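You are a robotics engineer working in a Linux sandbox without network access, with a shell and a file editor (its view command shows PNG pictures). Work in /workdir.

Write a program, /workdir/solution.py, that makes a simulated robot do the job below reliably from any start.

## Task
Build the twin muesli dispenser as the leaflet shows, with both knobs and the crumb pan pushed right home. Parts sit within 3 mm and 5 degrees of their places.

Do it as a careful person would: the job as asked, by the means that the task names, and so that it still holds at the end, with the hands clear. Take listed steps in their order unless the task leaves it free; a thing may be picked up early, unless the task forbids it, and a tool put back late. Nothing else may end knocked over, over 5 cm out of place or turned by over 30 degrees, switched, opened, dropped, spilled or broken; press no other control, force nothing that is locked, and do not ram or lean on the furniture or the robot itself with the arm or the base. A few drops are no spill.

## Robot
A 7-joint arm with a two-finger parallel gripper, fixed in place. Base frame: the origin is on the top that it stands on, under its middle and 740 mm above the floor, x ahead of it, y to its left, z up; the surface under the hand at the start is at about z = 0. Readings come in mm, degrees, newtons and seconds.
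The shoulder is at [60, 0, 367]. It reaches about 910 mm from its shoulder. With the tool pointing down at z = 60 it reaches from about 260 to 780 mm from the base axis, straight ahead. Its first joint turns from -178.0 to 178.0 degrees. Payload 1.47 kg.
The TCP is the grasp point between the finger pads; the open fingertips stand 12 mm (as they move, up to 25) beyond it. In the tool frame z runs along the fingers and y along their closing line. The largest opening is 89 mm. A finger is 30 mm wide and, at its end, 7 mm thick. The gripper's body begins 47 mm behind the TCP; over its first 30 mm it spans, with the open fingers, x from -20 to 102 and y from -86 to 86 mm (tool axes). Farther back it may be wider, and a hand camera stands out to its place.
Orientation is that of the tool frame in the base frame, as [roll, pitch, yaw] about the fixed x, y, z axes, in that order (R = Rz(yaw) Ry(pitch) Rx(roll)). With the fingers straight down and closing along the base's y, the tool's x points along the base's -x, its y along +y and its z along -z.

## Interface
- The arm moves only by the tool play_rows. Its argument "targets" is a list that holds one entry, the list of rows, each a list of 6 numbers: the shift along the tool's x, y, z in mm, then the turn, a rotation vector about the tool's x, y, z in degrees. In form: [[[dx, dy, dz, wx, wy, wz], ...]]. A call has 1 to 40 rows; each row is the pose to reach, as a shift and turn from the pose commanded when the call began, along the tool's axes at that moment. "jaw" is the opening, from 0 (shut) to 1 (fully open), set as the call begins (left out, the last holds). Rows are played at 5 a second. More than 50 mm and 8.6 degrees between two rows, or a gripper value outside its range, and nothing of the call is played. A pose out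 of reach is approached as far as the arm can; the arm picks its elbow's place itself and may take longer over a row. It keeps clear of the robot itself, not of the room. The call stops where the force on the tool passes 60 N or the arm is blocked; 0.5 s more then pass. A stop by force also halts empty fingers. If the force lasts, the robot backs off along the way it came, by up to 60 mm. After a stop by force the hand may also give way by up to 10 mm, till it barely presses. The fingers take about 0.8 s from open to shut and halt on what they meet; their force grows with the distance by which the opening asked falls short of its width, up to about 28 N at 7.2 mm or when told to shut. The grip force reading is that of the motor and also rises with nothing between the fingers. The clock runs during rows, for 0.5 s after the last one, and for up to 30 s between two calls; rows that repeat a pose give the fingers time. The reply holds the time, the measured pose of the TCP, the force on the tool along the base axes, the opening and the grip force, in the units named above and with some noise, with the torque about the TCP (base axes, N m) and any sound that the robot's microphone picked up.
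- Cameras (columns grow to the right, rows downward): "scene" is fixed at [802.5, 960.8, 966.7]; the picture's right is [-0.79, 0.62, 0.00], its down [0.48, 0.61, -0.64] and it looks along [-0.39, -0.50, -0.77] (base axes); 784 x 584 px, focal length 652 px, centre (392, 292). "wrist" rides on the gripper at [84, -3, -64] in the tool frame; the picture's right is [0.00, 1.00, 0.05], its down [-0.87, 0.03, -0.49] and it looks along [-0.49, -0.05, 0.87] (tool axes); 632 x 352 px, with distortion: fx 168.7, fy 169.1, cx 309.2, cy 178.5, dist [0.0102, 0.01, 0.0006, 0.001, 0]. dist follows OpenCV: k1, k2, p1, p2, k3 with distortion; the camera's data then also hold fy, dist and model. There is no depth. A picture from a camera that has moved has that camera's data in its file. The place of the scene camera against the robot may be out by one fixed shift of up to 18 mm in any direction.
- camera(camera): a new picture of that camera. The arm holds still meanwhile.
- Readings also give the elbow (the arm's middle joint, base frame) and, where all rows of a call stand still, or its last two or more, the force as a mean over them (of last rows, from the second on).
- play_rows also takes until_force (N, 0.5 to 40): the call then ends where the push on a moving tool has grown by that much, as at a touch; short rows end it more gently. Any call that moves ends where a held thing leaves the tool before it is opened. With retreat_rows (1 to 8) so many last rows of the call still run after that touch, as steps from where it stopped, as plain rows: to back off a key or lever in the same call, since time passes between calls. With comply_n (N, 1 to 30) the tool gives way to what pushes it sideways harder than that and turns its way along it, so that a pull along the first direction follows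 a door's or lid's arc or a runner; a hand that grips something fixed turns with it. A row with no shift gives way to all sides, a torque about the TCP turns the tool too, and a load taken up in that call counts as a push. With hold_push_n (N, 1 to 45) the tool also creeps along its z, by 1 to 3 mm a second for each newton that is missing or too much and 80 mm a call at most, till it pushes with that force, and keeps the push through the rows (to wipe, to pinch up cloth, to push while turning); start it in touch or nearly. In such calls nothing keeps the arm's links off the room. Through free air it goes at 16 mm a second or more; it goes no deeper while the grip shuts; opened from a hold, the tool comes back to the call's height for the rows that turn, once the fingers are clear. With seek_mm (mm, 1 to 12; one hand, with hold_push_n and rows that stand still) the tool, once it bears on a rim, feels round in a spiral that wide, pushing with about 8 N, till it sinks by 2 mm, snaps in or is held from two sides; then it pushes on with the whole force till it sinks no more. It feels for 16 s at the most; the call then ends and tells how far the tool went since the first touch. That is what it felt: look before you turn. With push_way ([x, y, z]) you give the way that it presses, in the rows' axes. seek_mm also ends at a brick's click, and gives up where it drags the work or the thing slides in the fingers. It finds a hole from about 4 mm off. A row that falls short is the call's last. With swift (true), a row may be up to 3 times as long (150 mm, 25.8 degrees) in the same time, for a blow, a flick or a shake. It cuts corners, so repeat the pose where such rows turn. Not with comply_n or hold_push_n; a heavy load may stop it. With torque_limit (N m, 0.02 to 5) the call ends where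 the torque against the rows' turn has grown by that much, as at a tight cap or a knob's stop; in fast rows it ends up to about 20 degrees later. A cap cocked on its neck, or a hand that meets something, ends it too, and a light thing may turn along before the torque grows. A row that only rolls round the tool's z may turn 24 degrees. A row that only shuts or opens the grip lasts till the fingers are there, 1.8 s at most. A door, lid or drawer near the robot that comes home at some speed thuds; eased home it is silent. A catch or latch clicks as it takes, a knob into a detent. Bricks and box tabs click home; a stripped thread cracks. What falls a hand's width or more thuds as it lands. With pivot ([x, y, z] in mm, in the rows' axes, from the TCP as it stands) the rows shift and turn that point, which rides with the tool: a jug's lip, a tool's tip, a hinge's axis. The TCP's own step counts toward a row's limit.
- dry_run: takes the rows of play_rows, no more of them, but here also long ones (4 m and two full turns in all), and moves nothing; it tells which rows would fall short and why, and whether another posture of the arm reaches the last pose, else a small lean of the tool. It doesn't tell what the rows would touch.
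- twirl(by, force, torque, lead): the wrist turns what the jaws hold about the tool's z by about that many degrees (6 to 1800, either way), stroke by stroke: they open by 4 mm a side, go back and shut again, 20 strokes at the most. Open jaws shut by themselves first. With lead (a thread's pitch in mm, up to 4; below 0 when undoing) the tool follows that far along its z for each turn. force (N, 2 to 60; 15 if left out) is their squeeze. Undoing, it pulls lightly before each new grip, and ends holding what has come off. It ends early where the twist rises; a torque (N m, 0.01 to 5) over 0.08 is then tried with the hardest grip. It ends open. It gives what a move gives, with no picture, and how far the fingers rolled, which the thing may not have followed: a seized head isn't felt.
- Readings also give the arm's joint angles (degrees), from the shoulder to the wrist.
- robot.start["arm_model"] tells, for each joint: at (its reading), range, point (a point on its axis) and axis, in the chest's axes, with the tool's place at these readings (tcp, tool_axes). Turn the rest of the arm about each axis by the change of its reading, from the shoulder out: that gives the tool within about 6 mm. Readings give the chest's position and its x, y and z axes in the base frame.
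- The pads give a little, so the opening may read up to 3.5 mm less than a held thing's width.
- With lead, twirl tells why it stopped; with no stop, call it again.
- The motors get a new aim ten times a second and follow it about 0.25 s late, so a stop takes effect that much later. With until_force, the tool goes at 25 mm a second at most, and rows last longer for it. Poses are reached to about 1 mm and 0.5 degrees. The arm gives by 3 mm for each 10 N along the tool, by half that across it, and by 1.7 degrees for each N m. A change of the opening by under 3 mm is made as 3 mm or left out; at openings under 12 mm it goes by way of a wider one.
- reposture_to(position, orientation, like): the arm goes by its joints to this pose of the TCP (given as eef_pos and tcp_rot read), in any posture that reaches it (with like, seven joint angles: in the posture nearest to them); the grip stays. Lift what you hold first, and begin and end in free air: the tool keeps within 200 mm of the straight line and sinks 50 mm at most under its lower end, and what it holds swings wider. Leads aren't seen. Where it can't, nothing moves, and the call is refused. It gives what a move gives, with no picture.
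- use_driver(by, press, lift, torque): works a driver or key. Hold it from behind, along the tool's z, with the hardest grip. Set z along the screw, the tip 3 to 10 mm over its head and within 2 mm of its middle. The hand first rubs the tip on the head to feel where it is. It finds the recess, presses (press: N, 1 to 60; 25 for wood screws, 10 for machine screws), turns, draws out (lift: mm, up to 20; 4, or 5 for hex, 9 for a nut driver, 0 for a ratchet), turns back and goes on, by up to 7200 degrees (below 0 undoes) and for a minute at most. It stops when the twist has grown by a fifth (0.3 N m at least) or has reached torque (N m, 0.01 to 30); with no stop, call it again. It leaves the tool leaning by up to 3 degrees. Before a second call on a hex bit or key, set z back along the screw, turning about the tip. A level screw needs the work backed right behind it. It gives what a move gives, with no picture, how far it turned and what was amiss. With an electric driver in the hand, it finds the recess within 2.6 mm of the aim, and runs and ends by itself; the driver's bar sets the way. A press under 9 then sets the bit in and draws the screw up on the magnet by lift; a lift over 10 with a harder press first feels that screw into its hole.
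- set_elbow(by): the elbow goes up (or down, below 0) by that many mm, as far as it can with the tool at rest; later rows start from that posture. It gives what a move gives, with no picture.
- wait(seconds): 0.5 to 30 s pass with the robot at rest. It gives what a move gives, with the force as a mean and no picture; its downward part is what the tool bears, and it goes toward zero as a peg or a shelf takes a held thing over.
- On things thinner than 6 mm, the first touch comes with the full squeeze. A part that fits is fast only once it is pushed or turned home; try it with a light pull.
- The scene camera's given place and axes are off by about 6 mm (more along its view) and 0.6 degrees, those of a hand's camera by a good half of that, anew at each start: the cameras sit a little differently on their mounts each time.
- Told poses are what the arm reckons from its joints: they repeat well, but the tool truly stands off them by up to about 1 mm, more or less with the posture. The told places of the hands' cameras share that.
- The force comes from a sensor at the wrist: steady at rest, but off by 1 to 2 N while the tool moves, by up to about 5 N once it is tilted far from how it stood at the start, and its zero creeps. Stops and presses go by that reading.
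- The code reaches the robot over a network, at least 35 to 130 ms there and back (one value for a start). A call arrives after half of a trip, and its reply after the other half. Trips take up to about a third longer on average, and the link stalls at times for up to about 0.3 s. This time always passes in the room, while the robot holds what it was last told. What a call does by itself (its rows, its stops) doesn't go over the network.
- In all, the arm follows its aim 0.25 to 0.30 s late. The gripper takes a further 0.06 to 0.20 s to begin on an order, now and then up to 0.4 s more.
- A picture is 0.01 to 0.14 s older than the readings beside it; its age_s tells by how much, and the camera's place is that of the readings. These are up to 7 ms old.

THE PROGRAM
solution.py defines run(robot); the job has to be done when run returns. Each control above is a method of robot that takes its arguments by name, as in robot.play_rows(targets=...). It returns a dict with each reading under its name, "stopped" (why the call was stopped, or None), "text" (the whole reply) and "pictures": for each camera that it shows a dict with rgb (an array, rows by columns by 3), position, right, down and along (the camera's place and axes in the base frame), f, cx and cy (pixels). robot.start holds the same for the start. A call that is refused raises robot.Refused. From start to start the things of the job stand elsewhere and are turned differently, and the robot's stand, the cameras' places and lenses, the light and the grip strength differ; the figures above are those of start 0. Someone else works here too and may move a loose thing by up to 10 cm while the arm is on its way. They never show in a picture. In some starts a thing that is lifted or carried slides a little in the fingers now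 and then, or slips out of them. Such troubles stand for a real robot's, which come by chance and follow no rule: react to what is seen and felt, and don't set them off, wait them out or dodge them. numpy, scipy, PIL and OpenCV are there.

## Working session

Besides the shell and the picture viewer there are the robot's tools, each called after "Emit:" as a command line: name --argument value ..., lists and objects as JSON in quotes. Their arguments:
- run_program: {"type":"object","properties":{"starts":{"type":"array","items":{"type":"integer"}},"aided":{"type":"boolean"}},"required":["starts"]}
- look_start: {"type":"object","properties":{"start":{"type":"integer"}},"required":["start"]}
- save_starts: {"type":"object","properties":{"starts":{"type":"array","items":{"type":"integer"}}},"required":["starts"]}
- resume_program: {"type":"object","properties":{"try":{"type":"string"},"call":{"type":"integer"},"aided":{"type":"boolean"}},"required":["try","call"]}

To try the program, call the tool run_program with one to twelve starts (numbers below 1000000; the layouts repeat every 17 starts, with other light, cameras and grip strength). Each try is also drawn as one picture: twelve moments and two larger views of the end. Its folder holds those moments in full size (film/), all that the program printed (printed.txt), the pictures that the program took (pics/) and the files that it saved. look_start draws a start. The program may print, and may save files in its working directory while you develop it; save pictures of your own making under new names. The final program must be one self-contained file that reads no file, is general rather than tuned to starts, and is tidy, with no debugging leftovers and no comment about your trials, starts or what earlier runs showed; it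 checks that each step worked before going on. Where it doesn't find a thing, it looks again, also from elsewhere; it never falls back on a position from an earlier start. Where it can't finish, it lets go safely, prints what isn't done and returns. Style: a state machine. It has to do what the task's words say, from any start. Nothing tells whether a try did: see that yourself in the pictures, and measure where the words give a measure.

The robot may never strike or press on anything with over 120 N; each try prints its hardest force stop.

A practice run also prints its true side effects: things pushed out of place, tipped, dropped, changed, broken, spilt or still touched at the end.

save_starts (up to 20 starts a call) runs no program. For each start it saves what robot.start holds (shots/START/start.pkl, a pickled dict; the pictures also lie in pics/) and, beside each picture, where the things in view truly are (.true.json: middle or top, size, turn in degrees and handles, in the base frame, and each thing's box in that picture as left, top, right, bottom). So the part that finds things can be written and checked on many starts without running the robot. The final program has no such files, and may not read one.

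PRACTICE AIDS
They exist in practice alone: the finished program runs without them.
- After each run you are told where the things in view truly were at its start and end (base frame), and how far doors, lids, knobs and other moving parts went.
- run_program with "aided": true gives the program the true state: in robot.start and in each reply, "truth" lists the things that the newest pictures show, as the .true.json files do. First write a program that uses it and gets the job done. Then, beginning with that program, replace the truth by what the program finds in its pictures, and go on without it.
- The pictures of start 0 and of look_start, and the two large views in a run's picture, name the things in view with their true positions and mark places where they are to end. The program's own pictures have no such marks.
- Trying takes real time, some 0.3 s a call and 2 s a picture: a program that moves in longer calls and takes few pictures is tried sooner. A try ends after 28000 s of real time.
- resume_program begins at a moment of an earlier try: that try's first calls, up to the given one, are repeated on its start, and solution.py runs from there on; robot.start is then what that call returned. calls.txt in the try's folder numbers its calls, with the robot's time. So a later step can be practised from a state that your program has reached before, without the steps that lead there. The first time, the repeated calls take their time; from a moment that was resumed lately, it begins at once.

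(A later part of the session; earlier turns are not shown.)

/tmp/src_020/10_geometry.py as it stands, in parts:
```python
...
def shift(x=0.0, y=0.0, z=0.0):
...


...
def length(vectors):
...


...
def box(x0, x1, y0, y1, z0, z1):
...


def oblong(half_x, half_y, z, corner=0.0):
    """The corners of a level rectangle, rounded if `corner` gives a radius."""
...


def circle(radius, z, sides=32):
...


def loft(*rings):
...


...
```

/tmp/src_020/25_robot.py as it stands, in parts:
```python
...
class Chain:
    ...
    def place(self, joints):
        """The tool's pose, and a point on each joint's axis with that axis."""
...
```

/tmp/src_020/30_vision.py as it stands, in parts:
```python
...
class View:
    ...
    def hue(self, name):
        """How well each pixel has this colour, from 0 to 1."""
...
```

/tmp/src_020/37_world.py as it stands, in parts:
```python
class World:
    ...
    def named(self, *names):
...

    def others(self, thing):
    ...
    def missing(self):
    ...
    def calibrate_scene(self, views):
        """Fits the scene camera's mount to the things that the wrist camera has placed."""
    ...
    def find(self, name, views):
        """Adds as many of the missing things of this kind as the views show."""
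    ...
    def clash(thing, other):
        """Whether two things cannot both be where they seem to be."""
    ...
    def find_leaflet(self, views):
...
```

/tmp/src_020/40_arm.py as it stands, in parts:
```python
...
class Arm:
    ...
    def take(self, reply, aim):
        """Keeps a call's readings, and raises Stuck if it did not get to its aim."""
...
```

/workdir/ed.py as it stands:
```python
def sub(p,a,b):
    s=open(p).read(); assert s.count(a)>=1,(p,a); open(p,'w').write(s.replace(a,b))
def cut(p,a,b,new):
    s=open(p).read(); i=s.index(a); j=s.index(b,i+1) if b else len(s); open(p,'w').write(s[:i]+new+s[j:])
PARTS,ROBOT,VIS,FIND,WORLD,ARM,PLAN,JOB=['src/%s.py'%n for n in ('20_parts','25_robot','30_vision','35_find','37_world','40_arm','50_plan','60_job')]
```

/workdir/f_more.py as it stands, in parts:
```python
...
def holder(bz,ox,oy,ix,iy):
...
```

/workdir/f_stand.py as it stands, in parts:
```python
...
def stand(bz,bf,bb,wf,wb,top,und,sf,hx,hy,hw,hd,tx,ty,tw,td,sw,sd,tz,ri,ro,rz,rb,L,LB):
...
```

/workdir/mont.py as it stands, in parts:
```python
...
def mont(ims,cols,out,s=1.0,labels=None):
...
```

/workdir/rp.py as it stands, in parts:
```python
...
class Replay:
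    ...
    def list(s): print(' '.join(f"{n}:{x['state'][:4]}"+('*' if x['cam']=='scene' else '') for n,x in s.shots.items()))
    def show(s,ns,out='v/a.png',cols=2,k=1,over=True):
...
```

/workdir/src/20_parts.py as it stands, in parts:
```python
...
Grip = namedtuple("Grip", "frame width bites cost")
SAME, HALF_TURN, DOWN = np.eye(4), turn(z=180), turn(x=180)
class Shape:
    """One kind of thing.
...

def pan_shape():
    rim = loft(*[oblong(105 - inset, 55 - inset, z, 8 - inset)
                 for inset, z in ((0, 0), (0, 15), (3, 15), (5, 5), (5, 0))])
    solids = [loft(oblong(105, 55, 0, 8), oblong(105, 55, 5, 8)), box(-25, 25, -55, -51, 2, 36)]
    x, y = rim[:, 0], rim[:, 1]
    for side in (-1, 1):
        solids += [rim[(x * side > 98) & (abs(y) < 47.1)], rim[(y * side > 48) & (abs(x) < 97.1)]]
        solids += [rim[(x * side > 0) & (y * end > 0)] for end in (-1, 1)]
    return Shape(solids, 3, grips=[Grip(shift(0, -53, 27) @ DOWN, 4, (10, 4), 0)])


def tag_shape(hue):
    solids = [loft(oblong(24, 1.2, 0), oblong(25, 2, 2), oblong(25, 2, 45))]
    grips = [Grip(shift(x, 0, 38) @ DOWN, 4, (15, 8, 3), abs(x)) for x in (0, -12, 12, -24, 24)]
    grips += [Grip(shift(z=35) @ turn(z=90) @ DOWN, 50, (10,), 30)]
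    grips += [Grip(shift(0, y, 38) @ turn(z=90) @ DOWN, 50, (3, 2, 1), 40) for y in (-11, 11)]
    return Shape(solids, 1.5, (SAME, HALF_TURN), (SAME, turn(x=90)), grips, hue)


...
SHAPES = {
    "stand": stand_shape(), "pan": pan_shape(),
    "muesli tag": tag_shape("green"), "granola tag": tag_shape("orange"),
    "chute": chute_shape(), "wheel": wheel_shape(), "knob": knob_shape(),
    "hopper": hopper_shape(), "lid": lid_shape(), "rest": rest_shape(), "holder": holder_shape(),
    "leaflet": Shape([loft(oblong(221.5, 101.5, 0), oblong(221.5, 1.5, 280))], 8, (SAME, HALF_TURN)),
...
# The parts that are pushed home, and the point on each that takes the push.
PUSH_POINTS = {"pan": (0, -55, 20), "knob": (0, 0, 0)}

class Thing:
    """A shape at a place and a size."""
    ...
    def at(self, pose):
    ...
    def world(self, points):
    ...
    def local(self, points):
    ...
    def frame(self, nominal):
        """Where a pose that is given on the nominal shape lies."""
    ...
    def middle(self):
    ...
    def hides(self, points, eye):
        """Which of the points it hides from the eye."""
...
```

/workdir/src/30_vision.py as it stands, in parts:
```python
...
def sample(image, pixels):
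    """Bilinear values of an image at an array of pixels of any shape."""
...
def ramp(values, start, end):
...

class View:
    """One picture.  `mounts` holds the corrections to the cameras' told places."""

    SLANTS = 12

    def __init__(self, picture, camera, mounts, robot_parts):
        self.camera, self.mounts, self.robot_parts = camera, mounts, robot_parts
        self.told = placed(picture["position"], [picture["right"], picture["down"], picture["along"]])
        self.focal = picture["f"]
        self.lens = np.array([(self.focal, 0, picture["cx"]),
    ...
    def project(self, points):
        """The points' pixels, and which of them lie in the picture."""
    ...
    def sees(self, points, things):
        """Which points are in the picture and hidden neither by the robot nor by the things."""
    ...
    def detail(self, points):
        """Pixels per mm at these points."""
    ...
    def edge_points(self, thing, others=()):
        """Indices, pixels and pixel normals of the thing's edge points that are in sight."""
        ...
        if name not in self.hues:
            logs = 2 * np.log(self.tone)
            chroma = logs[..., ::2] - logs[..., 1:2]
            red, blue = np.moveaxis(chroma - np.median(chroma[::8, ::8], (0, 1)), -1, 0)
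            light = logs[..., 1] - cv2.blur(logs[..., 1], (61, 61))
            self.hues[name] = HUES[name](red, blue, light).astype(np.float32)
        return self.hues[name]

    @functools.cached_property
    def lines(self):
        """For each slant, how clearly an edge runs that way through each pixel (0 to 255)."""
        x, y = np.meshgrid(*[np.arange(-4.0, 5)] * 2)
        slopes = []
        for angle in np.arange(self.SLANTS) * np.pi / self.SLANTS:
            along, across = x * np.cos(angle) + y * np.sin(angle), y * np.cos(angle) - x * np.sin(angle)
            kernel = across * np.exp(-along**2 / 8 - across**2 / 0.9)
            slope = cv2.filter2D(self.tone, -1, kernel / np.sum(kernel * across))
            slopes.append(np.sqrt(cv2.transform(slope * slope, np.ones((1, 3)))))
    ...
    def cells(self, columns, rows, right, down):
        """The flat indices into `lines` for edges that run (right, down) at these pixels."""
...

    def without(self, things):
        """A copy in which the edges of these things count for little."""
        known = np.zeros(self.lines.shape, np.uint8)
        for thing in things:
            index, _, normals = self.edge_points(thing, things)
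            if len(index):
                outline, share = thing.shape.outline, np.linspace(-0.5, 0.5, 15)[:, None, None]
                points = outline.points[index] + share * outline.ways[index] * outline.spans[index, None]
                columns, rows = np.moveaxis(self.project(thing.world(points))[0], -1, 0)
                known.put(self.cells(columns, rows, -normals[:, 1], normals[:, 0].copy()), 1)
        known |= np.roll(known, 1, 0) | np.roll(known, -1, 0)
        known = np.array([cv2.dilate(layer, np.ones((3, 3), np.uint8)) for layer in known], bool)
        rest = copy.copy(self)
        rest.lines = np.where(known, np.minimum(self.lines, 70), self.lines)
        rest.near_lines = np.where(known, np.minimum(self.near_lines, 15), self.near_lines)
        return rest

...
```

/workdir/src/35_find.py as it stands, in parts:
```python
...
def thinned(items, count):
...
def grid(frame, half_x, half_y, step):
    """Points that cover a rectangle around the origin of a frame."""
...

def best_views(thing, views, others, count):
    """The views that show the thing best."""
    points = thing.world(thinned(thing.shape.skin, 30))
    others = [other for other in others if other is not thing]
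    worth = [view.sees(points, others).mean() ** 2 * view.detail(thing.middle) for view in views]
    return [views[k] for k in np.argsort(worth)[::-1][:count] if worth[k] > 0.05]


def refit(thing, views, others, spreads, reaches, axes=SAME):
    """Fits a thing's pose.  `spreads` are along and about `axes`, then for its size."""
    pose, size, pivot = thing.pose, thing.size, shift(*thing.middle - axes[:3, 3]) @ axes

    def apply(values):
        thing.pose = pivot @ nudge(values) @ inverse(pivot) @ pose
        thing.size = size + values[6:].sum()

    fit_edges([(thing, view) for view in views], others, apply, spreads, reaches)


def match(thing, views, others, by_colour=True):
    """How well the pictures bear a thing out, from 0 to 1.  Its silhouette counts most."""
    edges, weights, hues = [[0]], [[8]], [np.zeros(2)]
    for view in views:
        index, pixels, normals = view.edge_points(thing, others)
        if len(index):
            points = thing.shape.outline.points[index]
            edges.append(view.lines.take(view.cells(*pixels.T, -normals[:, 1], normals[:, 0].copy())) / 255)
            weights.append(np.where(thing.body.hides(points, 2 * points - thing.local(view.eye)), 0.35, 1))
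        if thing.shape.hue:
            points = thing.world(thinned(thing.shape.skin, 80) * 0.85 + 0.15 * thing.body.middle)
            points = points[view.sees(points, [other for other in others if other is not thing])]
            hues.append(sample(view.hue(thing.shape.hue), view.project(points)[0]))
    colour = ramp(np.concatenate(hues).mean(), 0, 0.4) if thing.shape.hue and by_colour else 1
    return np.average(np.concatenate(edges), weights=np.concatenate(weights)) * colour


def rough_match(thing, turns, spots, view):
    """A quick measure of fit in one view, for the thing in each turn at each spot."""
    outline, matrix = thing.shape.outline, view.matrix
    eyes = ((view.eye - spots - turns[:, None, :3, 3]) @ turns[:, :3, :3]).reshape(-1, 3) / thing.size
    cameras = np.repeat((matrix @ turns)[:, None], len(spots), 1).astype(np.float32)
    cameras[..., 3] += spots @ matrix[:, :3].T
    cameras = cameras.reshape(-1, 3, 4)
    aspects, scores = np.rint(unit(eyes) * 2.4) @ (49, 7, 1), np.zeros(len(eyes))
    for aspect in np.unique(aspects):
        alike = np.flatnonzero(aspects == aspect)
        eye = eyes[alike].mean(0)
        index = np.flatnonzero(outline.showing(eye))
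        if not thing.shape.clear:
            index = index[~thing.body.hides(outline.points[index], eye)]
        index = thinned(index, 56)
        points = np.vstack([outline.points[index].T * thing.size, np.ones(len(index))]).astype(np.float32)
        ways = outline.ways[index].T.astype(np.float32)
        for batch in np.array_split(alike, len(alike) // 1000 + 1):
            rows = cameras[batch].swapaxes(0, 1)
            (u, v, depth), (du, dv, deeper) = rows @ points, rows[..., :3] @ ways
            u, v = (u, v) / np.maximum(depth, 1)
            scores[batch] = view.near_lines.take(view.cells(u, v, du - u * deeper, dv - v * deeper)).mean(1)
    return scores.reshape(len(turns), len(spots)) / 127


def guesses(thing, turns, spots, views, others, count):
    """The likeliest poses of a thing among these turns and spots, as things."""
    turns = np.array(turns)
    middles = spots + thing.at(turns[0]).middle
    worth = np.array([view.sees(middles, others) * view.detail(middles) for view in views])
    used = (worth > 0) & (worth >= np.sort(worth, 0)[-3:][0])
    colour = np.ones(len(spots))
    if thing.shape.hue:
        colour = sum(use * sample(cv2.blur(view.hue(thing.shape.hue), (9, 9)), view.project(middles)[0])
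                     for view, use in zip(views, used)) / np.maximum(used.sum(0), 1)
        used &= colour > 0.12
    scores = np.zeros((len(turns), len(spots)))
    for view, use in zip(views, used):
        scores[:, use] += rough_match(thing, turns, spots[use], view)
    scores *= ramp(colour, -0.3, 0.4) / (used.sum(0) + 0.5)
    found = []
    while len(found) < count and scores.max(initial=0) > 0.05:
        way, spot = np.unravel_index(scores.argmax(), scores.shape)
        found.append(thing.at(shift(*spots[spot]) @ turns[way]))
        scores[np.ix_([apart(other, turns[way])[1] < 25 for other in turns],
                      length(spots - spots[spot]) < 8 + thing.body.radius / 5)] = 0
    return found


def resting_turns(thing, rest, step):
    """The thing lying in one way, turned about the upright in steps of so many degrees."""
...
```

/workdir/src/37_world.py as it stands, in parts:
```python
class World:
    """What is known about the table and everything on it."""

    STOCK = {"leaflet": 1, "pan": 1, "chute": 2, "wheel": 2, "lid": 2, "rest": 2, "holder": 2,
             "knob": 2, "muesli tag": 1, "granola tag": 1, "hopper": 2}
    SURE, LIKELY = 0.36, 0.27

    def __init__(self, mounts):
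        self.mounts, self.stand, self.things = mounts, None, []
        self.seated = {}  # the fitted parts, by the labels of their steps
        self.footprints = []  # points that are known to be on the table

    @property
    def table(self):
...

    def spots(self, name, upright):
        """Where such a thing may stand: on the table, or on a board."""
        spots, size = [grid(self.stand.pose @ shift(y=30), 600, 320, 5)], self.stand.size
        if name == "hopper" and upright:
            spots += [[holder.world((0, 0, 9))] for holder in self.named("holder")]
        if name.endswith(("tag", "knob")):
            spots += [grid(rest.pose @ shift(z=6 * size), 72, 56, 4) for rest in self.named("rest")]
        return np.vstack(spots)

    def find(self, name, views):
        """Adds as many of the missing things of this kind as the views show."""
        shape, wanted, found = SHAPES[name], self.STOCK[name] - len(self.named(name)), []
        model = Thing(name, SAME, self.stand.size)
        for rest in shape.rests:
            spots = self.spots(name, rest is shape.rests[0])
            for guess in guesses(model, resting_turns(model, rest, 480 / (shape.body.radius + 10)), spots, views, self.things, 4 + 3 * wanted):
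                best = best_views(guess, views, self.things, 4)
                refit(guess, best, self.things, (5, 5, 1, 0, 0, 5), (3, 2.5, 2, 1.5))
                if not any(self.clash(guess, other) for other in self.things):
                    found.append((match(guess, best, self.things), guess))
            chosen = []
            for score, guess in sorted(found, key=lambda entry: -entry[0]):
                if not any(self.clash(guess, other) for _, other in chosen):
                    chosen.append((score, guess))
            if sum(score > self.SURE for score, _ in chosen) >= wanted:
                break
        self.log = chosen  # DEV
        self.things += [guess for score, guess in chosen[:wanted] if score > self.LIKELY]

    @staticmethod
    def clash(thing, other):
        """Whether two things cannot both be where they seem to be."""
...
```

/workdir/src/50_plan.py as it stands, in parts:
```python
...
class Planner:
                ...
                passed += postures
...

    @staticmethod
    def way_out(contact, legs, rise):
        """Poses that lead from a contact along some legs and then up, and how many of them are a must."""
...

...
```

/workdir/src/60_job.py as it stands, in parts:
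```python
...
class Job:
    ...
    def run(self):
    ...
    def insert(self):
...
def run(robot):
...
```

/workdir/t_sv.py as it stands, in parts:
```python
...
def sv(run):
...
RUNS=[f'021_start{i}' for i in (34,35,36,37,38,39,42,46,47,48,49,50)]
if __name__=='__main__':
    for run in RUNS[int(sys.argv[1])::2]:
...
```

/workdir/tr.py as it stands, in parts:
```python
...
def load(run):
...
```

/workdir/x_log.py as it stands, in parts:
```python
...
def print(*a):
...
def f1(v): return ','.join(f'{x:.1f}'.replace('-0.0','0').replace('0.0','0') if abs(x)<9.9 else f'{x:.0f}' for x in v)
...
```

```bash
cd /workdir && export OMP_NUM_THREADS=1 OPENBLAS_NUM_THREADS=1 && cat >> t_sv.py <<'E'
def hitmap(t,v,O,size=330):
    p=v.project(t.middle)[0]; r=max(np.abs(v.project(t.world(t.body.corners))[0]-p).max()*1.1,8); k=size/2/r
    M=np.array([[k,0,size/2-k*p[0]],[0,k,size/2-k*p[1]]]); im=cv2.warpAffine(v.rgb[:,:,::-1],M,(size,size),flags=cv2.INTER_CUBIC)
    _,px,n=v.edge_points(t,O)
    if len(px):
      for q,h in zip(px*k+M[:,2],v.lines.take(v.cells(*px.T,-n[:,1],n[:,0].copy()))): cv2.circle(im,tuple(q.round().astype(int)),1,(0,int(h),255-int(h)),-1)
    return im
E
cat > /tmp/a.py <<'E'
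import sys; sys.path.insert(0,'/workdir')
from t_sv import *
R,V,T,w=sv('021_start49'); SC=[v for v in V if v.camera=='scene']; st=[t for t in T if t.name=='stand'][0]; d=w.stand.middle-st.middle
for t in T: t.pose=shift(*d)@t.pose
w.things=[w.stand]+[t for t in T if t.name in('chute','wheel','lid')]; w.calibrate_scene(SC); ims=[]
for n in ('pan','hopper','wheel'):
    t=[t for t in T if t.name==n][0]; O=[x for x in T if x is not t]; b=best_views(t,V,O,6); refit(t,b,O,(5,5,1,0,0,5),(3,2.5,2,1.5))
    b=[v for v in b if v.camera=='wrist'][:3]+SC[-1:]; print([round(match(t,[v],O),2) for v in b]); ims+=[hitmap(t,v,O) for v in b]
mont(ims,4,'v/a.png')
E
python3 /tmp/a.py
```

```text
[np.float64(0.23), np.float64(0.36), np.float64(0.24), np.float64(0.16)]
[np.float64(0.31), np.float64(0.29), np.float64(0.32), np.float64(0.31)]
[np.float64(0.4), np.float64(0.44), np.float64(0.38), np.float64(0.31)]
```

View /workdir/v/a.png

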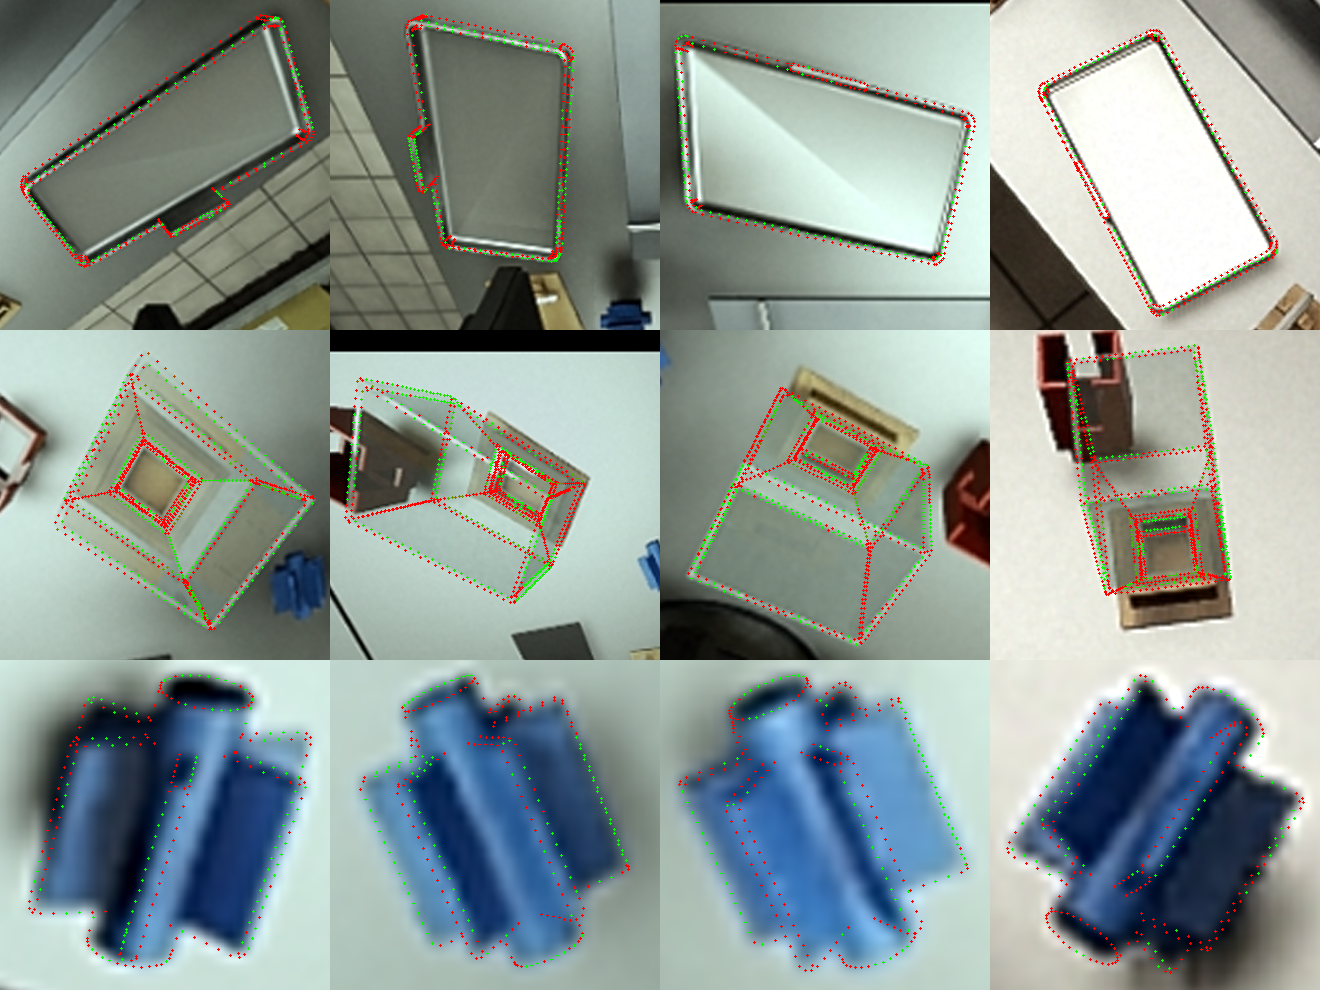

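```bash
cd /workdir && export OMP_NUM_THREADS=1 OPENBLAS_NUM_THREADS=1 && python3 - <<'E'
from ed import *
cut(FIND,"def match(","def rough_match(",'''def match(thing, views, others, by_colour=True):
    """How well the pictures bear a thing out, from 0 to 1.  Its silhouette counts most."""
    edges, weights, colours = [[0]], [[8]], [0]
    for view in views:
        index, pixels, normals = view.edge_points(thing, others)
        if len(index):
            points = thing.shape.outline.points[index]
            edges.append(view.edge_strength(pixels, normals))
            weights.append(np.where(thing.body.hides(points, 2 * points - thing.local(view.eye)), 0.35, 1))
        if thing.shape.hue and by_colour:
            points = thing.world(thinned(thing.shape.skin, 80) * 0.85 + 0.15 * thing.body.middle)
            points = points[view.sees(points, [other for other in others if other is not thing])]
            colours.append(sample(view.hue(thing.shape.hue), view.project(points)[0]).sum() / (len(points) + 5))
    # Glare washes colours out, so the two best views decide.
    colour = ramp(np.mean(sorted(colours[1:])[-2:]), -0.05, 0.4) if colours[1:] else 1
    return np.average(np.concatenate(edges), weights=np.concatenate(weights)) * colour


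''')
sub(FIND,"[[0]], [[8]], [0]","[[0]], [[8]], []"); sub(FIND,"colours[1:]","colours")
sub(VIS,"    def without(self",'''    def edge_strength(self, pixels, normals):
        """How clearly an edge runs through or right beside each pixel, from 0 to 1."""
        columns, rows = np.moveaxis(pixels + np.multiply.outer((-TOL, 0, TOL), normals), -1, 0)
        return self.lines.take(self.cells(columns, rows, -normals[:, 1], normals[:, 0].copy())).max(0) / 255

    def without(self''')
sub(VIS,"class View:","TOL=0.6\nclass View:")
sub(FIND,"np.sort(worth, 0)[-3:][0])","np.sort(worth, 0)[-4:][0])")
sub(FIND,'''        colour = sum(use * sample(cv2.blur(view.hue(thing.shape.hue), (9, 9)), view.project(middles)[0])
                     for view, use in zip(views, used)) / np.maximum(used.sum(0), 1)
        used &= colour > 0.12''','''        colours = [(seen > 0) * sample(cv2.blur(view.hue(thing.shape.hue), (9, 9)), view.project(middles)[0])
                   for view, seen in zip(views, worth)]
        colour = np.sort(colours, 0)[-4:].mean(0)
        used &= colour > 0.12''')
cut(WORLD,"    def find(self, name","    @staticmethod\n    def clash",'''    def find(self, name, views):
        """Adds as many of the missing things of this kind as the views show."""
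        shape, wanted, found = SHAPES[name], self.STOCK[name] - len(self.named(name)), []
        model, views = Thing(name, SAME, self.stand.size), [view.without(self.things) for view in views]
        for rest in shape.rests:
            turns = resting_turns(model, rest, 480 / (shape.body.radius + 10))
            spots = self.spots(name, rest is shape.rests[0])
            for guess in guesses(model, turns, spots, views, self.things, 4 + 4 * wanted):
                best = best_views(guess, views, self.things, 6)
                refit(guess, best, self.things, (5, 5, 1, 0, 0, 5), (3, 2.5, 2, 1.5))
                if not any(self.clash(guess, other) for other in self.things):
                    found.append((match(guess, best, self.things), guess))
            chosen = []
            for score, guess in sorted(found, key=lambda entry: -entry[0]):
                if not any(self.clash(guess, other) for _, other in chosen):
                    chosen.append((score, guess))
            if sum(score > self.SURE for score, _ in chosen) >= wanted:
                break
        self.log = chosen  # DEV
        self.things += [guess for score, guess in chosen[:wanted] if score > self.LIKELY]

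''')
sub(WORLD,"SURE, LIKELY = 0.36, 0.27","SURE, LIKELY = 0.45, 0.33")
E
cat > t_find.py <<'E'
from t_sv import *
import dev
def survey(run):
    R,V,T,w=sv(run); SC=[v for v in V if v.camera=='scene']; W=[v for v in V if v.camera=='wrist']; t=time.time(); print(run[-2:],end=': '); V=W+SC[-2:]
    def rep(n):
        k=w.STOCK[n]; E=[err(g,T) for s,g in w.log[:k]]
        print(n[:3],' '.join(f"{s*100:.0f}"+('' if length(e)<3.9 and a<4 else '?' if a==999 else f'({length(e):.0f},{a:.0f})') for (s,g),(e,a) in zip(w.log,E))+'/'+' '.join(f"{s*100:.0f}" for s,g in w.log[k:k+1]),end=' ')
    for n in ('chute','wheel','lid'): w.find(n,W); rep(n)
    w.calibrate_scene(SC); print('sc',round(match(w.stand,SC,w.things),2),end=' ')
    w.find_leaflet(V); rep('leaflet')
    for n in w.missing():
        if n!='leaflet': w.find(n,V); rep(n)
    print('t',round(time.time()-t),flush=True)
    pickle.dump(([(x.name,x.pose,x.size) for x in w.things],w.mounts),open(f'{R.run}/world.pkl','wb'))
if __name__=='__main__':
    for r in (RUNS[int(sys.argv[1])::2] if sys.argv[1] in '01' else sys.argv[1:]): survey(r)
E
cat > both.sh <<'E'
export OMP_NUM_THREADS=1 OPENBLAS_NUM_THREADS=1
s=$1; shift
python3 $s 0 "$@" > /tmp/f0.txt 2>&1 & python3 $s 1 "$@" > /tmp/f1.txt 2>&1; wait; cat /tmp/f0.txt /tmp/f1.txt
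E
sh both.sh t_find.py
```

```text
34: chu 73 69/36 whe 68 63/ lid 89 81/40 sc 0.74 lea 55(8,0)/53 pan 54/31 res 57 55/37 hol 80 75/ kno 60 37(48,175)/33 mue 56/28 gra 62/19 hop 50 45/18 t 39
36: chu 71 67/35 whe 65 63/ lid 87 85/51 sc 0.71 lea 62/59 pan 58(4,179)/31 res 68 64/48 hol 71 62/ kno 57(6,0) 56/38 mue 62/18 gra 45/3 hop 52 42/33 t 58
38: chu 72 70/ whe 60 58/ lid 86 85/63 sc 0.71 lea 57(25,0)/56 pan 62/60 res 63 55/39 hol 76 74/29 kno 58 53(280,122)/45 mue 37(6,2)/12 gra 41(8,3)/25 hop 51 36/22 t 58
42: chu 66 66/ whe 60 54/ lid 89 85/42 sc 0.83 lea 59(18,0)/58 pan 63(5,1)/46 res 64 51/42 hol 82 82/13 kno 50(9,3) 48/41 mue 27(2,5)/5 gra 40(7,2)/10 hop 48 46/35 t 54
47: chu 75 65/30 whe 61 59/ lid 89 80/47 sc 0.66 lea 56?/56 pan 60/34 res 64 61/45 hol 79 78(753,180)/17 kno 56 47(6,2)/36 mue 61/20 gra 59/16 hop 54(1,132) 45/24 t 60
49: chu 66 66/ whe 66 61/ lid 90 71/43 sc 0.68 lea 60(6,0)/60 pan 51/ res 64 54(1,180)/44 hol 71 58/ kno 52 46(7,2)/42 mue 57/8 gra 66/19 hop 51 35(301,90)/35 t 54
35: chu 75 71/30 whe 64 62/ lid 86 84/41 sc 0.74 lea 61(5,1)/59 pan 61/33 res 60 58/45 hol 82 69/ kno 75 40(31,93)/27 mue 59/15 gra 47/10 hop 55 37/22 t 54
37: chu 72 66/ whe 68 60/ lid 89 82/48 sc 0.8 lea 62(17,1)/54 pan 59/31 res 70 67/36 hol 82 48/47 kno 55 48(6,1)/36 mue 55/6 gra 62(7,2)/18 hop 45 38/24 t 60
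39: chu 55 52/ whe 65 56/ lid 88 83/48 sc 0.8 lea 61(22,0)/61 pan 64/39 res 71 68/38 hol 80 72/ kno 60 53(6,3)/34 mue 54/18 gra 38(6,0)/21 hop 53 39/16 t 60
46: chu 66 65/30 whe 54 53/ lid 87 85/43 sc 0.8 lea 68?/68 pan 54/35 res 63 52/44 hol 49 46(721,0)/ kno 53 50/38 mue 61(5,2)/11 gra 42(5,1)/9 hop 56 35/23 t 62
48: chu 66 65/20 whe 63 60/ lid 88 77/42 sc 0.81 lea 61/58 pan 59(4,2)/32 res 66 66/42 hol 75 53/ kno 71 60/30 mue 39/6 gra 54/10 hop 43 42/20 t 58
50: chu 77 74/ whe 66 63/ lid 90 83/53 sc 0.77 lea 61(7,1)/60 pan 61/37 res 67 65/45 hol 80 80/ kno 60 60/43 mue 49/10 gra 43/20 hop 50 47/ t 41
```

```bash
cd /workdir && export OMP_NUM_THREADS=1 OPENBLAS_NUM_THREADS=1 && sed -i 's/v.lines.take(v.cells(\*px.T,-n\[:,1\],n\[:,0\].copy()))/255*v.edge_strength(px,n)/' t_sv.py && cat >> t_sv.py <<'E'
def svw(run):
    R,V,T,w=sv(run); L,m=pickle.load(open(f'{R.run}/world.pkl','rb')); w.mounts.update(m); w.things=[Thing(*x) for x in L]; w.stand=w.things[0]; return R,V,T,w
E
cat > /tmp/a.py <<'E'
import sys; sys.path.insert(0,'/workdir')
from t_sv import *
ims=[]
for run,n in ((34,'knob'),(38,'knob'),(49,'hopper')):
    R,V,T,w=svw(f'021_start{run}')
    t=max([t for t in T if t.name==n],key=lambda t:min(length(t.middle-x.middle) for x in w.named(n))); O=[x for x in w.things if x.name!=n]
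    b=best_views(t,V,O,6); refit(t,b,O,(5,5,1,0,0,5),(3,2.5,2,1.5)); print(run,w.stand.local(t.middle),[round(match(t,[v],O),2) for v in b],match(t,[v.without(O) for v in b],O),[w.clash(t,o) and o.name for o in O if w.clash(t,o)])
    if n=='knob': print([ (int(v.sees(t.middle[None],O)[0]),round(float(sample(cv2.blur(v.hue('dark'),(9,9)),v.project(t.middle[None])[0])[0]),2)) for v in b])
    ims+=[hitmap(t,v,O,220) for v in b]
mont(ims,6,'v/a.png')
E
python3 /tmp/a.py | sed 's/np.float64//g'
```

```text
34 [ 174.67 -149.56   20.97] [(0.66), (0.64), (0.67), (0.73), (0.59), (0.69)] 0.6192701483060457 []
[(1, 0.11), (1, 0.08), (1, 0.08), (1, 0.02), (1, 0.06), (1, 0.03)]
38 [ 237.74 -194.59   22.44] [(0.6), (0.59), (0.61), (0.73), (0.69), (0.63)] 0.5172358014743188 []
[(1, 0.21), (1, 0.21), (1, 0.22), (1, 0.16), (1, 0.1), (1, 0.32)]
49 [-359.08   37.31   83.5 ] [(0.5), (0.48), (0.53), (0.55), (0.54), (0.5)] 0.3728839383145628 []
```

View /workdir/v/a.png

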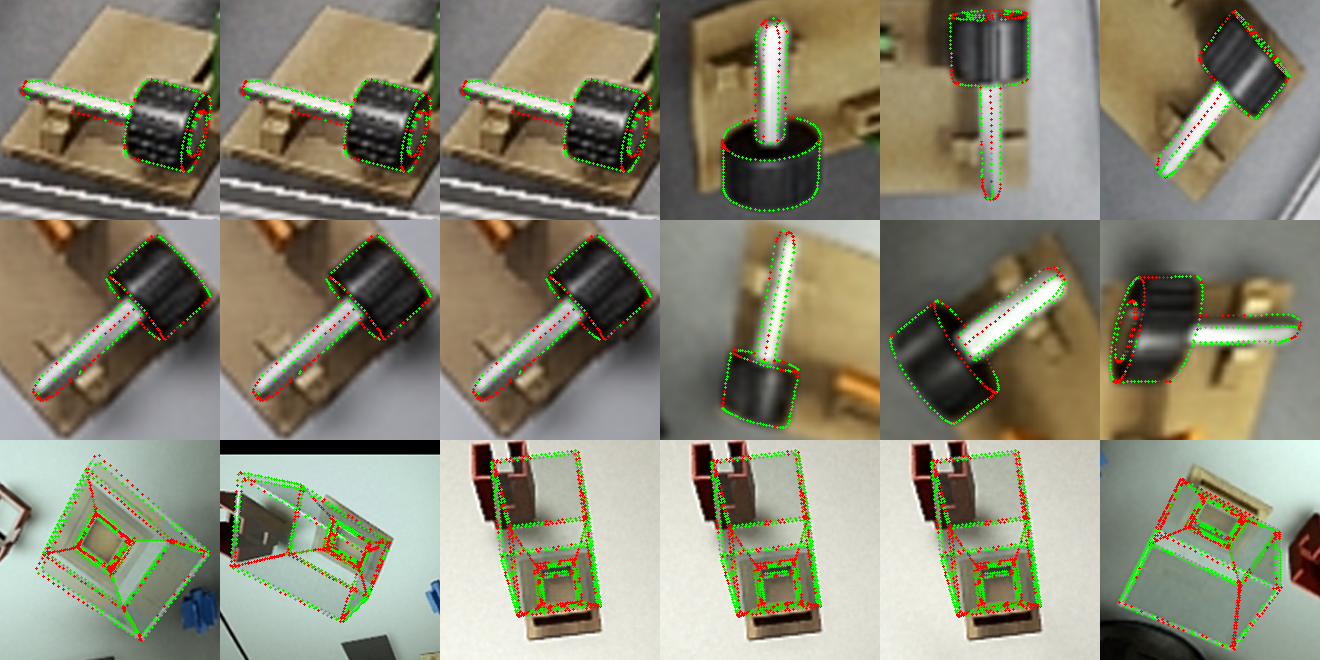

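```bash
cd /workdir && export OMP_NUM_THREADS=1 OPENBLAS_NUM_THREADS=1 && cat > /tmp/a.py <<'E'
import sys; sys.path.insert(0,'/workdir')
from t_sv import *
ims=[]
for run in ('020_start7','020_start0'):
    R=Replay(run); ns=[n for n,x in R.shots.items() if x['state']=='approach'][1:3]
    for n in ns[:1]:
        w,p=R.world(ns[1]); v=R.view(n); t=[t for t in R.shots[n]['truth'] if 'pan' in t['name']][0]; print(t['size'],np.array(t['size'])/p.size)
        a=hitmap(p,v,[],800); b=hitmap(p.at(p.pose),v,[p.at(shift(*(v.eye-p.middle)*.5)@p.pose)],800); ims+=[a[220:580],b[220:580]]
mont(ims,2,'v/a.png')
E
python3 /tmp/a.py | sed 's/np.float64//g'
```

```text
[201.0, 106.0, 35.0] [210.05 110.77  36.58]
[215.0, 113.0, 37.0] [210.45 110.61  36.22]
```

View /workdir/v/a.png

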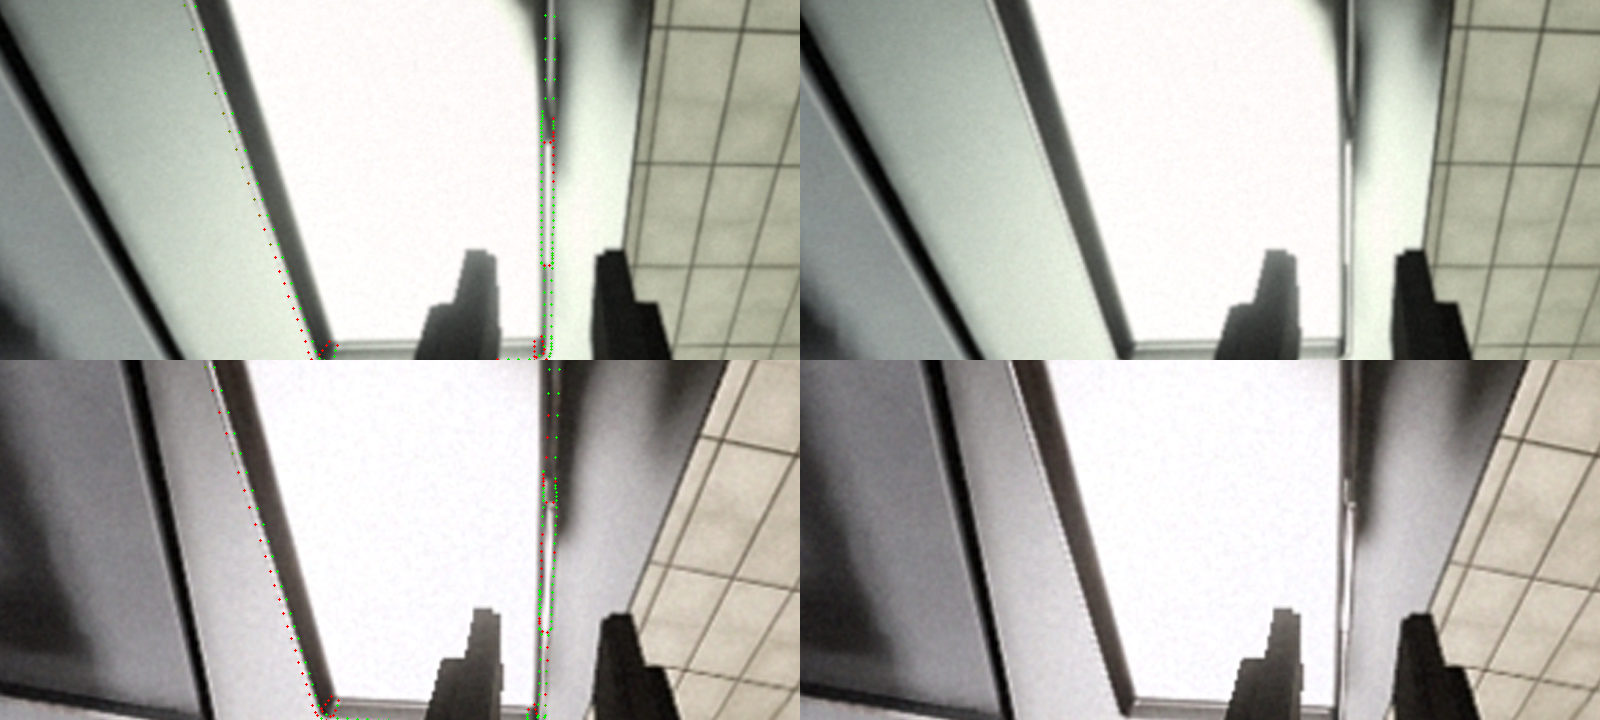

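```bash
cd /workdir && export OMP_NUM_THREADS=1 OPENBLAS_NUM_THREADS=1 && cat > /tmp/a.py <<'E'
import sys; sys.path.insert(0,'/workdir')
from t_sv import *
import dev
D=[]
for run in ('020_start7','020_start0','020_start3','020_start5'):
    R=Replay(run); ns=[n for n,x in R.shots.items() if x['state']=='approach'][:3]; w,p=R.world(ns[2])
    V=[R.view(n) for n,x in R.shots.items() if n<=ns[2] and x['cam']=='wrist']; V=best_views(p,V,w.others(p),9); D.append((p,V,w.others(p)))
dev.TOL=0.25
def shape(t,zf,h,tb,o,ty):
    lo,hi=(105-o,55-o),(105,55); S=[box(-lo[0],lo[0],-lo[1],lo[1],0,zf),box(-25,25,ty,ty+4,2,36.3)]
    rings=loft(oblong(*lo,zf),oblong(105-tb,55-tb,zf),oblong(*hi,h),oblong(105-t,55-t,h))
    S+=[rings[rings[:,a]*s>0] for a in (0,1) for s in (-1,1)]
    return Shape(S,3)
def score(P):
    s=shape(*P); tot=0
    for p,V,O in D:
        g=Thing('x',p.pose,p.size,s.body); g.shape=s; refit(g,V,[],(2,2,1,0,0,2),(2,1.5)); tot+=match(g,V,[])
    return tot/len(D)
P=np.array([2.5,3,15,4,0,-55.]); best=score(P); print(best)
for it in range(3):
    for k in range(6):
        for d in (1,-1,.5,-.5):
            Q=P.copy(); Q[k]+=d
            if Q[0]<.6 or Q[1]<.5 or Q[3]<=Q[4]+.3: continue
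            s=score(Q)
            if s>best+.002: best,P=s,Q
    print(P,best,flush=True)
E
python3 /tmp/a.py
```

```text
0.48701725298147847
[  2.5   3.5  13.5   5.    1.5 -54. ] 0.5305341264419259
[  1.    5.   12.    5.5   0.5 -54. ] 0.5817768884565883
[  1.    6.   11.    5.5   0.5 -53.5] 0.5921524036936319
```

```bash
cd /workdir && export OMP_NUM_THREADS=1 OPENBLAS_NUM_THREADS=1 && cat > /tmp/a.py <<'E'
import sys; sys.path.insert(0,'/workdir')
from t_sv import *
# cross-section voting: for each (inset,z) of a line along a wall, edge slope summed over views
D=[]
for run in ('020_start7','020_start0','020_start3','020_start5'):
    R=Replay(run); ns=[n for n,x in R.shots.items() if x['state']=='approach'][:3]; w,p=R.world(ns[2])
    V=[R.view(n) for n,x in R.shots.items() if n<=ns[2] and x['cam']=='wrist']; D+=[(p,v,w.others(p)) for v in best_views(p,V,w.others(p),9)]
U,Z=np.meshgrid(np.arange(-6,14,.25),np.arange(22,-4,-.25)); ims=[]
for ax,s in ((1,1),(1,-1),(0,1),(0,-1)):
    acc=0;n=0
    for p,v,O in D:
        ts=np.r_[-90:-30:6,30:90:6] if ax==1 else np.r_[-40:40:4]; P=np.zeros(U.shape+(len(ts),3)); P[...,1-ax]=ts; P[...,ax]=(s*((105,55)[ax]-U))[...,None]; P[...,2]=Z[...,None]
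        ok=v.sees(p.world(P[30,30]),O)
        if ok.sum()<6: continue
        g=sample(v.tone,v.project(p.world(P[:,:,ok]))[0]).mean((2,3)); g=np.hypot(*np.gradient(cv2.GaussianBlur(g,(0,0),1.5))); acc=acc+(g/(g.max()+.1))**2*v.detail(p.middle)**2
    im=cv2.resize(cv2.applyColorMap((255*acc/acc.max()).astype(np.uint8),cv2.COLORMAP_INFERNO),None,fx=4,fy=4)
    for u in (0,5,10):
        for z in (0,5,10,15): cv2.circle(im,(int((u+6)*16),int((22-z)*16)),2,(0,255,0),-1)
    ims.append(im)
mont(ims,4,'v/a.png')
E
python3 /tmp/a.py
```

```text
(no output)
```

View /workdir/v/a.png

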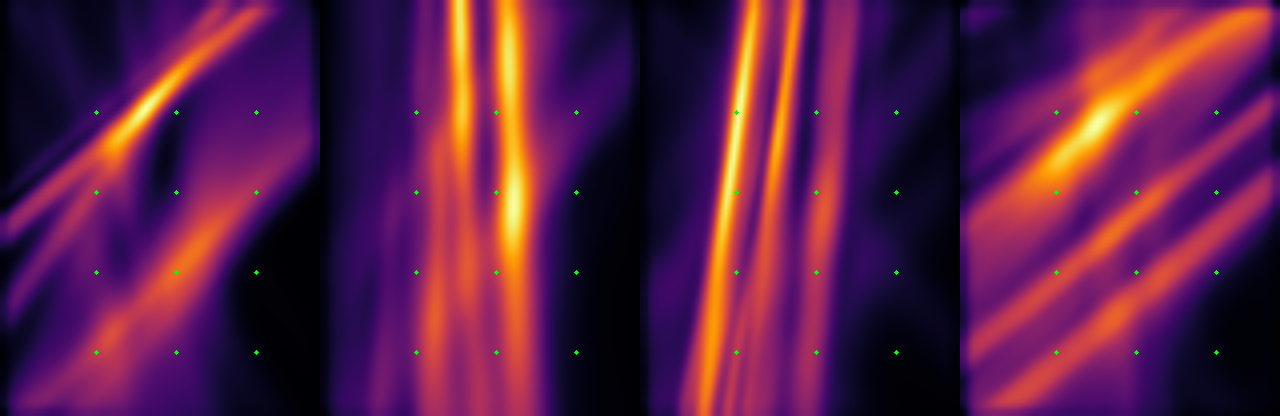

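```bash
cd /workdir && export OMP_NUM_THREADS=1 OPENBLAS_NUM_THREADS=1 && python3 - <<'E'
from ed import *
cut(PARTS,"def pan_shape","def tag_shape",'''def pan_shape():
    rim = loft(oblong(104, 54, 4.5), oblong(100, 50, 4.5), oblong(105, 55, 14), oblong(102.5, 52.5, 14))
    solids = [box(-104, 104, -54, 54, 0, 4.5), box(-25, 25, -54.5, -50.5, 2, 36.3)]
    solids += [rim[rim[:, axis] * side > 0] for axis in (0, 1) for side in (-1, 1)]
    return Shape(solids, 2.5, grips=[Grip(shift(0, -52.5, 27) @ DOWN, 4, (10, 4), 0)])


''')
sub(PARTS,'"pan": (0, -55, 20)','"pan": (0, -54.5, 20)')
cut(FIND,"def best_views","def refit",'''def best_views(thing, views, others, count):
    """The views that show the thing best, each from another place."""
    points, chosen = thing.world(thinned(thing.shape.skin, 30)), []
    others = [other for other in others if other is not thing]
    worth = [view.sees(points, others).mean() ** 2 * view.detail(thing.middle) for view in views]
    for k in np.argsort(worth)[::-1]:
        if worth[k] > 0.05 and all(length(views[k].eye - view.eye) > 10 for view in chosen):
            chosen.append(views[k])
    return chosen[:count]


''')
sub(FIND,"sample(cv2.blur(view.hue(thing.shape.hue), (9, 9)), view.project(middles)[0])","view.hue_near(thing.shape.hue, middles)")
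sub(FIND,"used &= colour > 0.12","used &= colour > 0.2")
sub(VIS,"    @functools.cached_property\n    def lines",'''    def hue_near(self, name, points):
        """The same for the best patch close to each of these points."""
        patches = cv2.dilate(cv2.blur(self.hue(name), (5, 5)), np.ones((15, 15), np.uint8))
        return sample(patches, self.project(points)[0])

    @functools.cached_property
    def lines''')
sub(VIS,"TOL=0.6\n",""); sub(VIS,"(-TOL, 0, TOL)","(-0.6, 0, 0.6)")
cut(WORLD,"    def spots(self","    @staticmethod\n    def clash",'''    def footing(self, name, spots):
        """Where such a thing would lie at these spots of the table: small things go on top of a rest."""
        spots = spots.copy()
        for rest in self.named("rest") if name.endswith(("tag", "knob")) else []:
            spots[(np.abs(rest.local(spots)[:, :2]) < (66, 50)).all(1), 2] += 6 * rest.size
        return spots

    def sightings(self, name, rest, spots, views, others, count):
        """(Score, thing) for the likeliest places of such a thing that lies in this way."""
        model, found = Thing(name, SAME, self.stand.size), []
        turns = resting_turns(model, rest, 480 / (model.body.radius + 10))
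        tries = guesses(model, turns, self.footing(name, spots), views, others, count)
        if len(model.shape.twins) == 1:
            tries += [model.at(guess.pose @ HALF_TURN) for guess in tries[:4]]
        if name == "hopper" and rest is model.shape.rests[0]:
            tries += [model.at(holder.frame(shift(z=9))) for holder in self.named("holder") if holder.pose[2, 2] > 0]
        for guess in tries:
            guess.views = best_views(guess, views, others, 6)
            refit(guess, guess.views, others, (5, 5, 0.5, 0, 0, 5), (4, 3, 2, 1.5))
            if not any(self.clash(guess, other) for other in others):
                found.append((match(guess, guess.views, others), guess))
        return found

    def find(self, name, views):
        """Adds as many of the missing things of this kind as the views show."""
        wanted, found = self.STOCK[name] - len(self.named(name)), []
        views = [view.without([thing for thing in self.things if thing.name != "holder"]) for view in views]
        for rest in SHAPES[name].rests:
            spots = grid(self.stand.pose @ shift(y=30), 650, 320, 5)
            found += self.sightings(name, rest, spots, views, self.things, 4 + 4 * wanted)
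            chosen = []
            for score, guess in sorted(found, key=lambda entry: -entry[0]):
                if not any(self.clash(guess, other) for _, other in chosen):
                    chosen.append((score, guess))
            if sum(score > self.SURE for score, _ in chosen) >= wanted:
                break
        self.log = chosen  # DEV
        self.things += [guess for score, guess in chosen[:wanted] if score > self.LIKELY]

''')
E
sh both.sh t_find.py
```

```text
34: chu 74 69/36 whe 67 63/ lid 89 80/40 sc 0.75 lea 56(8,0)/55 pan 67/32 res 60 60/37 hol 81 77/11 kno 63 61/38 mue 57/17 gra 58/9 hop 49 45/29 t 57
36: chu 71 67/25 whe 65 64/ lid 87 85/48 sc 0.71 lea 62/57 pan 68/33 res 63 63/46 hol 70 62/12 kno 61 58/50 mue 70/33 gra 43/18 hop 53 52/25 t 42
38: chu 71 70/24 whe 59 58/ lid 86 84/63 sc 0.7 lea 57(22,0)/57 pan 67/59 res 62 51/42 hol 75 74/24 kno 54 52/51 mue 38/24 gra 46/16 hop 51 37/36 t 52
42: chu 67 66/7 whe 60 53/5 lid 89 85/47 sc 0.83 lea 59(18,0)/58 pan 66(4,0)/42 res 60 52/46 hol 81 79/7 kno 48 38(184,127)/37 mue 35/15 gra 42/14 hop 48(4,0) 42/38 t 61
47: chu 75 65/31 whe 61 59/ lid 89 81/51 sc 0.65 lea 56?/56 pan 68/36 res 63 62/38 hol 78(752,180) 75/24 kno 60 60/35 mue 64/4 gra 54/13 hop 54(1,132) 45/31 t 60
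49: chu 66 66/ whe 66 60/ lid 90 70/43 sc 0.67 lea 61(16,0)/61 pan 65/ res 63 60/44 hol 70 67/ kno 58 54/40 mue 43(1,8)/18 gra 50(2,6)/11 hop 52 49/ t 46
35: chu 75 71/30 whe 64 62/ lid 86 83/40 sc 0.74 lea 62(5,1)/60 pan 68/44 res 60 58/43 hol 82 69/9 kno 74 62/34 mue 62/16 gra 51/28 hop 52 51/32 t 43
37: chu 72 66/14 whe 68 60/ lid 89 82/46 sc 0.8 lea 62(17,1)/55 pan 68/39 res 67 65/36 hol 84 72/46 kno 55 55/37 mue 55/3 gra 55/17 hop 51 45/28 t 43
39: chu 55 52/ whe 64 56/ lid 87 82/45 sc 0.8 lea 61(22,0)/60 pan 68/37 res 65 64/36 hol 79 70/ kno 64 61/28 mue 58/28 gra 48/12 hop 53 50/31 t 40
46: chu 66 65/31 whe 53 53/ lid 87 85/43 sc 0.8 lea 68?/67 pan 66/37 res 61 51/31 hol 86(717,180) 53/9 kno 54 53/39 mue 53/21 gra 43/7 hop 53 47/27 t 43
48: chu 66 64/19 whe 63 60/ lid 88 77/42 sc 0.81 lea 61/58 pan 71/35 res 64 64/38 hol 73 55/ kno 70 62/36 mue 11(4,2)/11 gra 57/21 hop 53 46/27 t 42
50: chu 77 74/ whe 66 63/ lid 90 82/53 sc 0.76 lea 61(7,1)/60 pan 68/37 res 65 64/37 hol 80 80/15 kno 64 54(2,5)/42 mue 48/10 gra 34/25 hop 50 45/33 t 58
```

```bash
cd /workdir && export OMP_NUM_THREADS=1 OPENBLAS_NUM_THREADS=1 && cat > /tmp/a.py <<'E'
import sys; sys.path.insert(0,'/workdir')
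from t_sv import *
ims=[]
for run,n,k in ((36,'knob',2),(38,'knob',2),(38,'pan',1),(42,'knob',-1),(48,'muesli tag',-1),(38,'hopper',2)):
    R,V,T,w=svw(f'021_start{run}'); O=[x for x in w.things if x.name!=n and (x.name not in('hopper','muesli tag','granola tag') or n!='knob')]
    if k<0:
        t=max([t for t in T if t.name==n],key=lambda t:min([length(t.middle-x.middle) for x in w.named(n)]+[999])); b=best_views(t,V,O,6); refit(t,b,O,(5,5,1,0,0,5),(3,2.5,2,1.5))
    else:
        w.things=list(O); w.find(n,V); t=w.log[k][1]; b=t.views
    print(run,n,w.stand.local(t.middle),[round(match(t,[v],O),2) for v in b],match(t,[v.without(O) for v in b],O),[w.clash(t,o) and o.name for o in O if w.clash(t,o)])
    ims+=[hitmap(t,v,O,170) for v in b[:4]]
mont(ims,8,'v/a.png')
E
python3 /tmp/a.py | sed 's/np.float64//g'
```

```text
36 knob [-349.03   68.52   15.58] [(0.29), (0.14), (0.42), (0.13), (0.5), (0.46)] 0.19054674949321324 []
38 knob [ 238.02 -194.37   21.59] [(0.45), (0.53), (0.63), (0.49), (0.33), (0.55)] 0.5214450600184671 []
38 pan [683.32  37.06  18.21] [(0.29), (0.31), (0.26), (0.27)] 0.2910306894961627 []
42 knob [-534.93 -112.73   23.27] [(0.63), (0.66), (0.48), (0.58), (0.47), (0.51)] 0.46599987580146873 []
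48 muesli tag [-396.77 -152.13   28.79] [(0.32), (0.53), (0.59), (0.58), (0.13), (0.49)] 0.4776944138699787 []
38 hopper [-397.84   21.59   83.49] [(0.29), (0.35), (0.44), (0.32), (0.41), (0.31)] 0.14113799157601545 []
```

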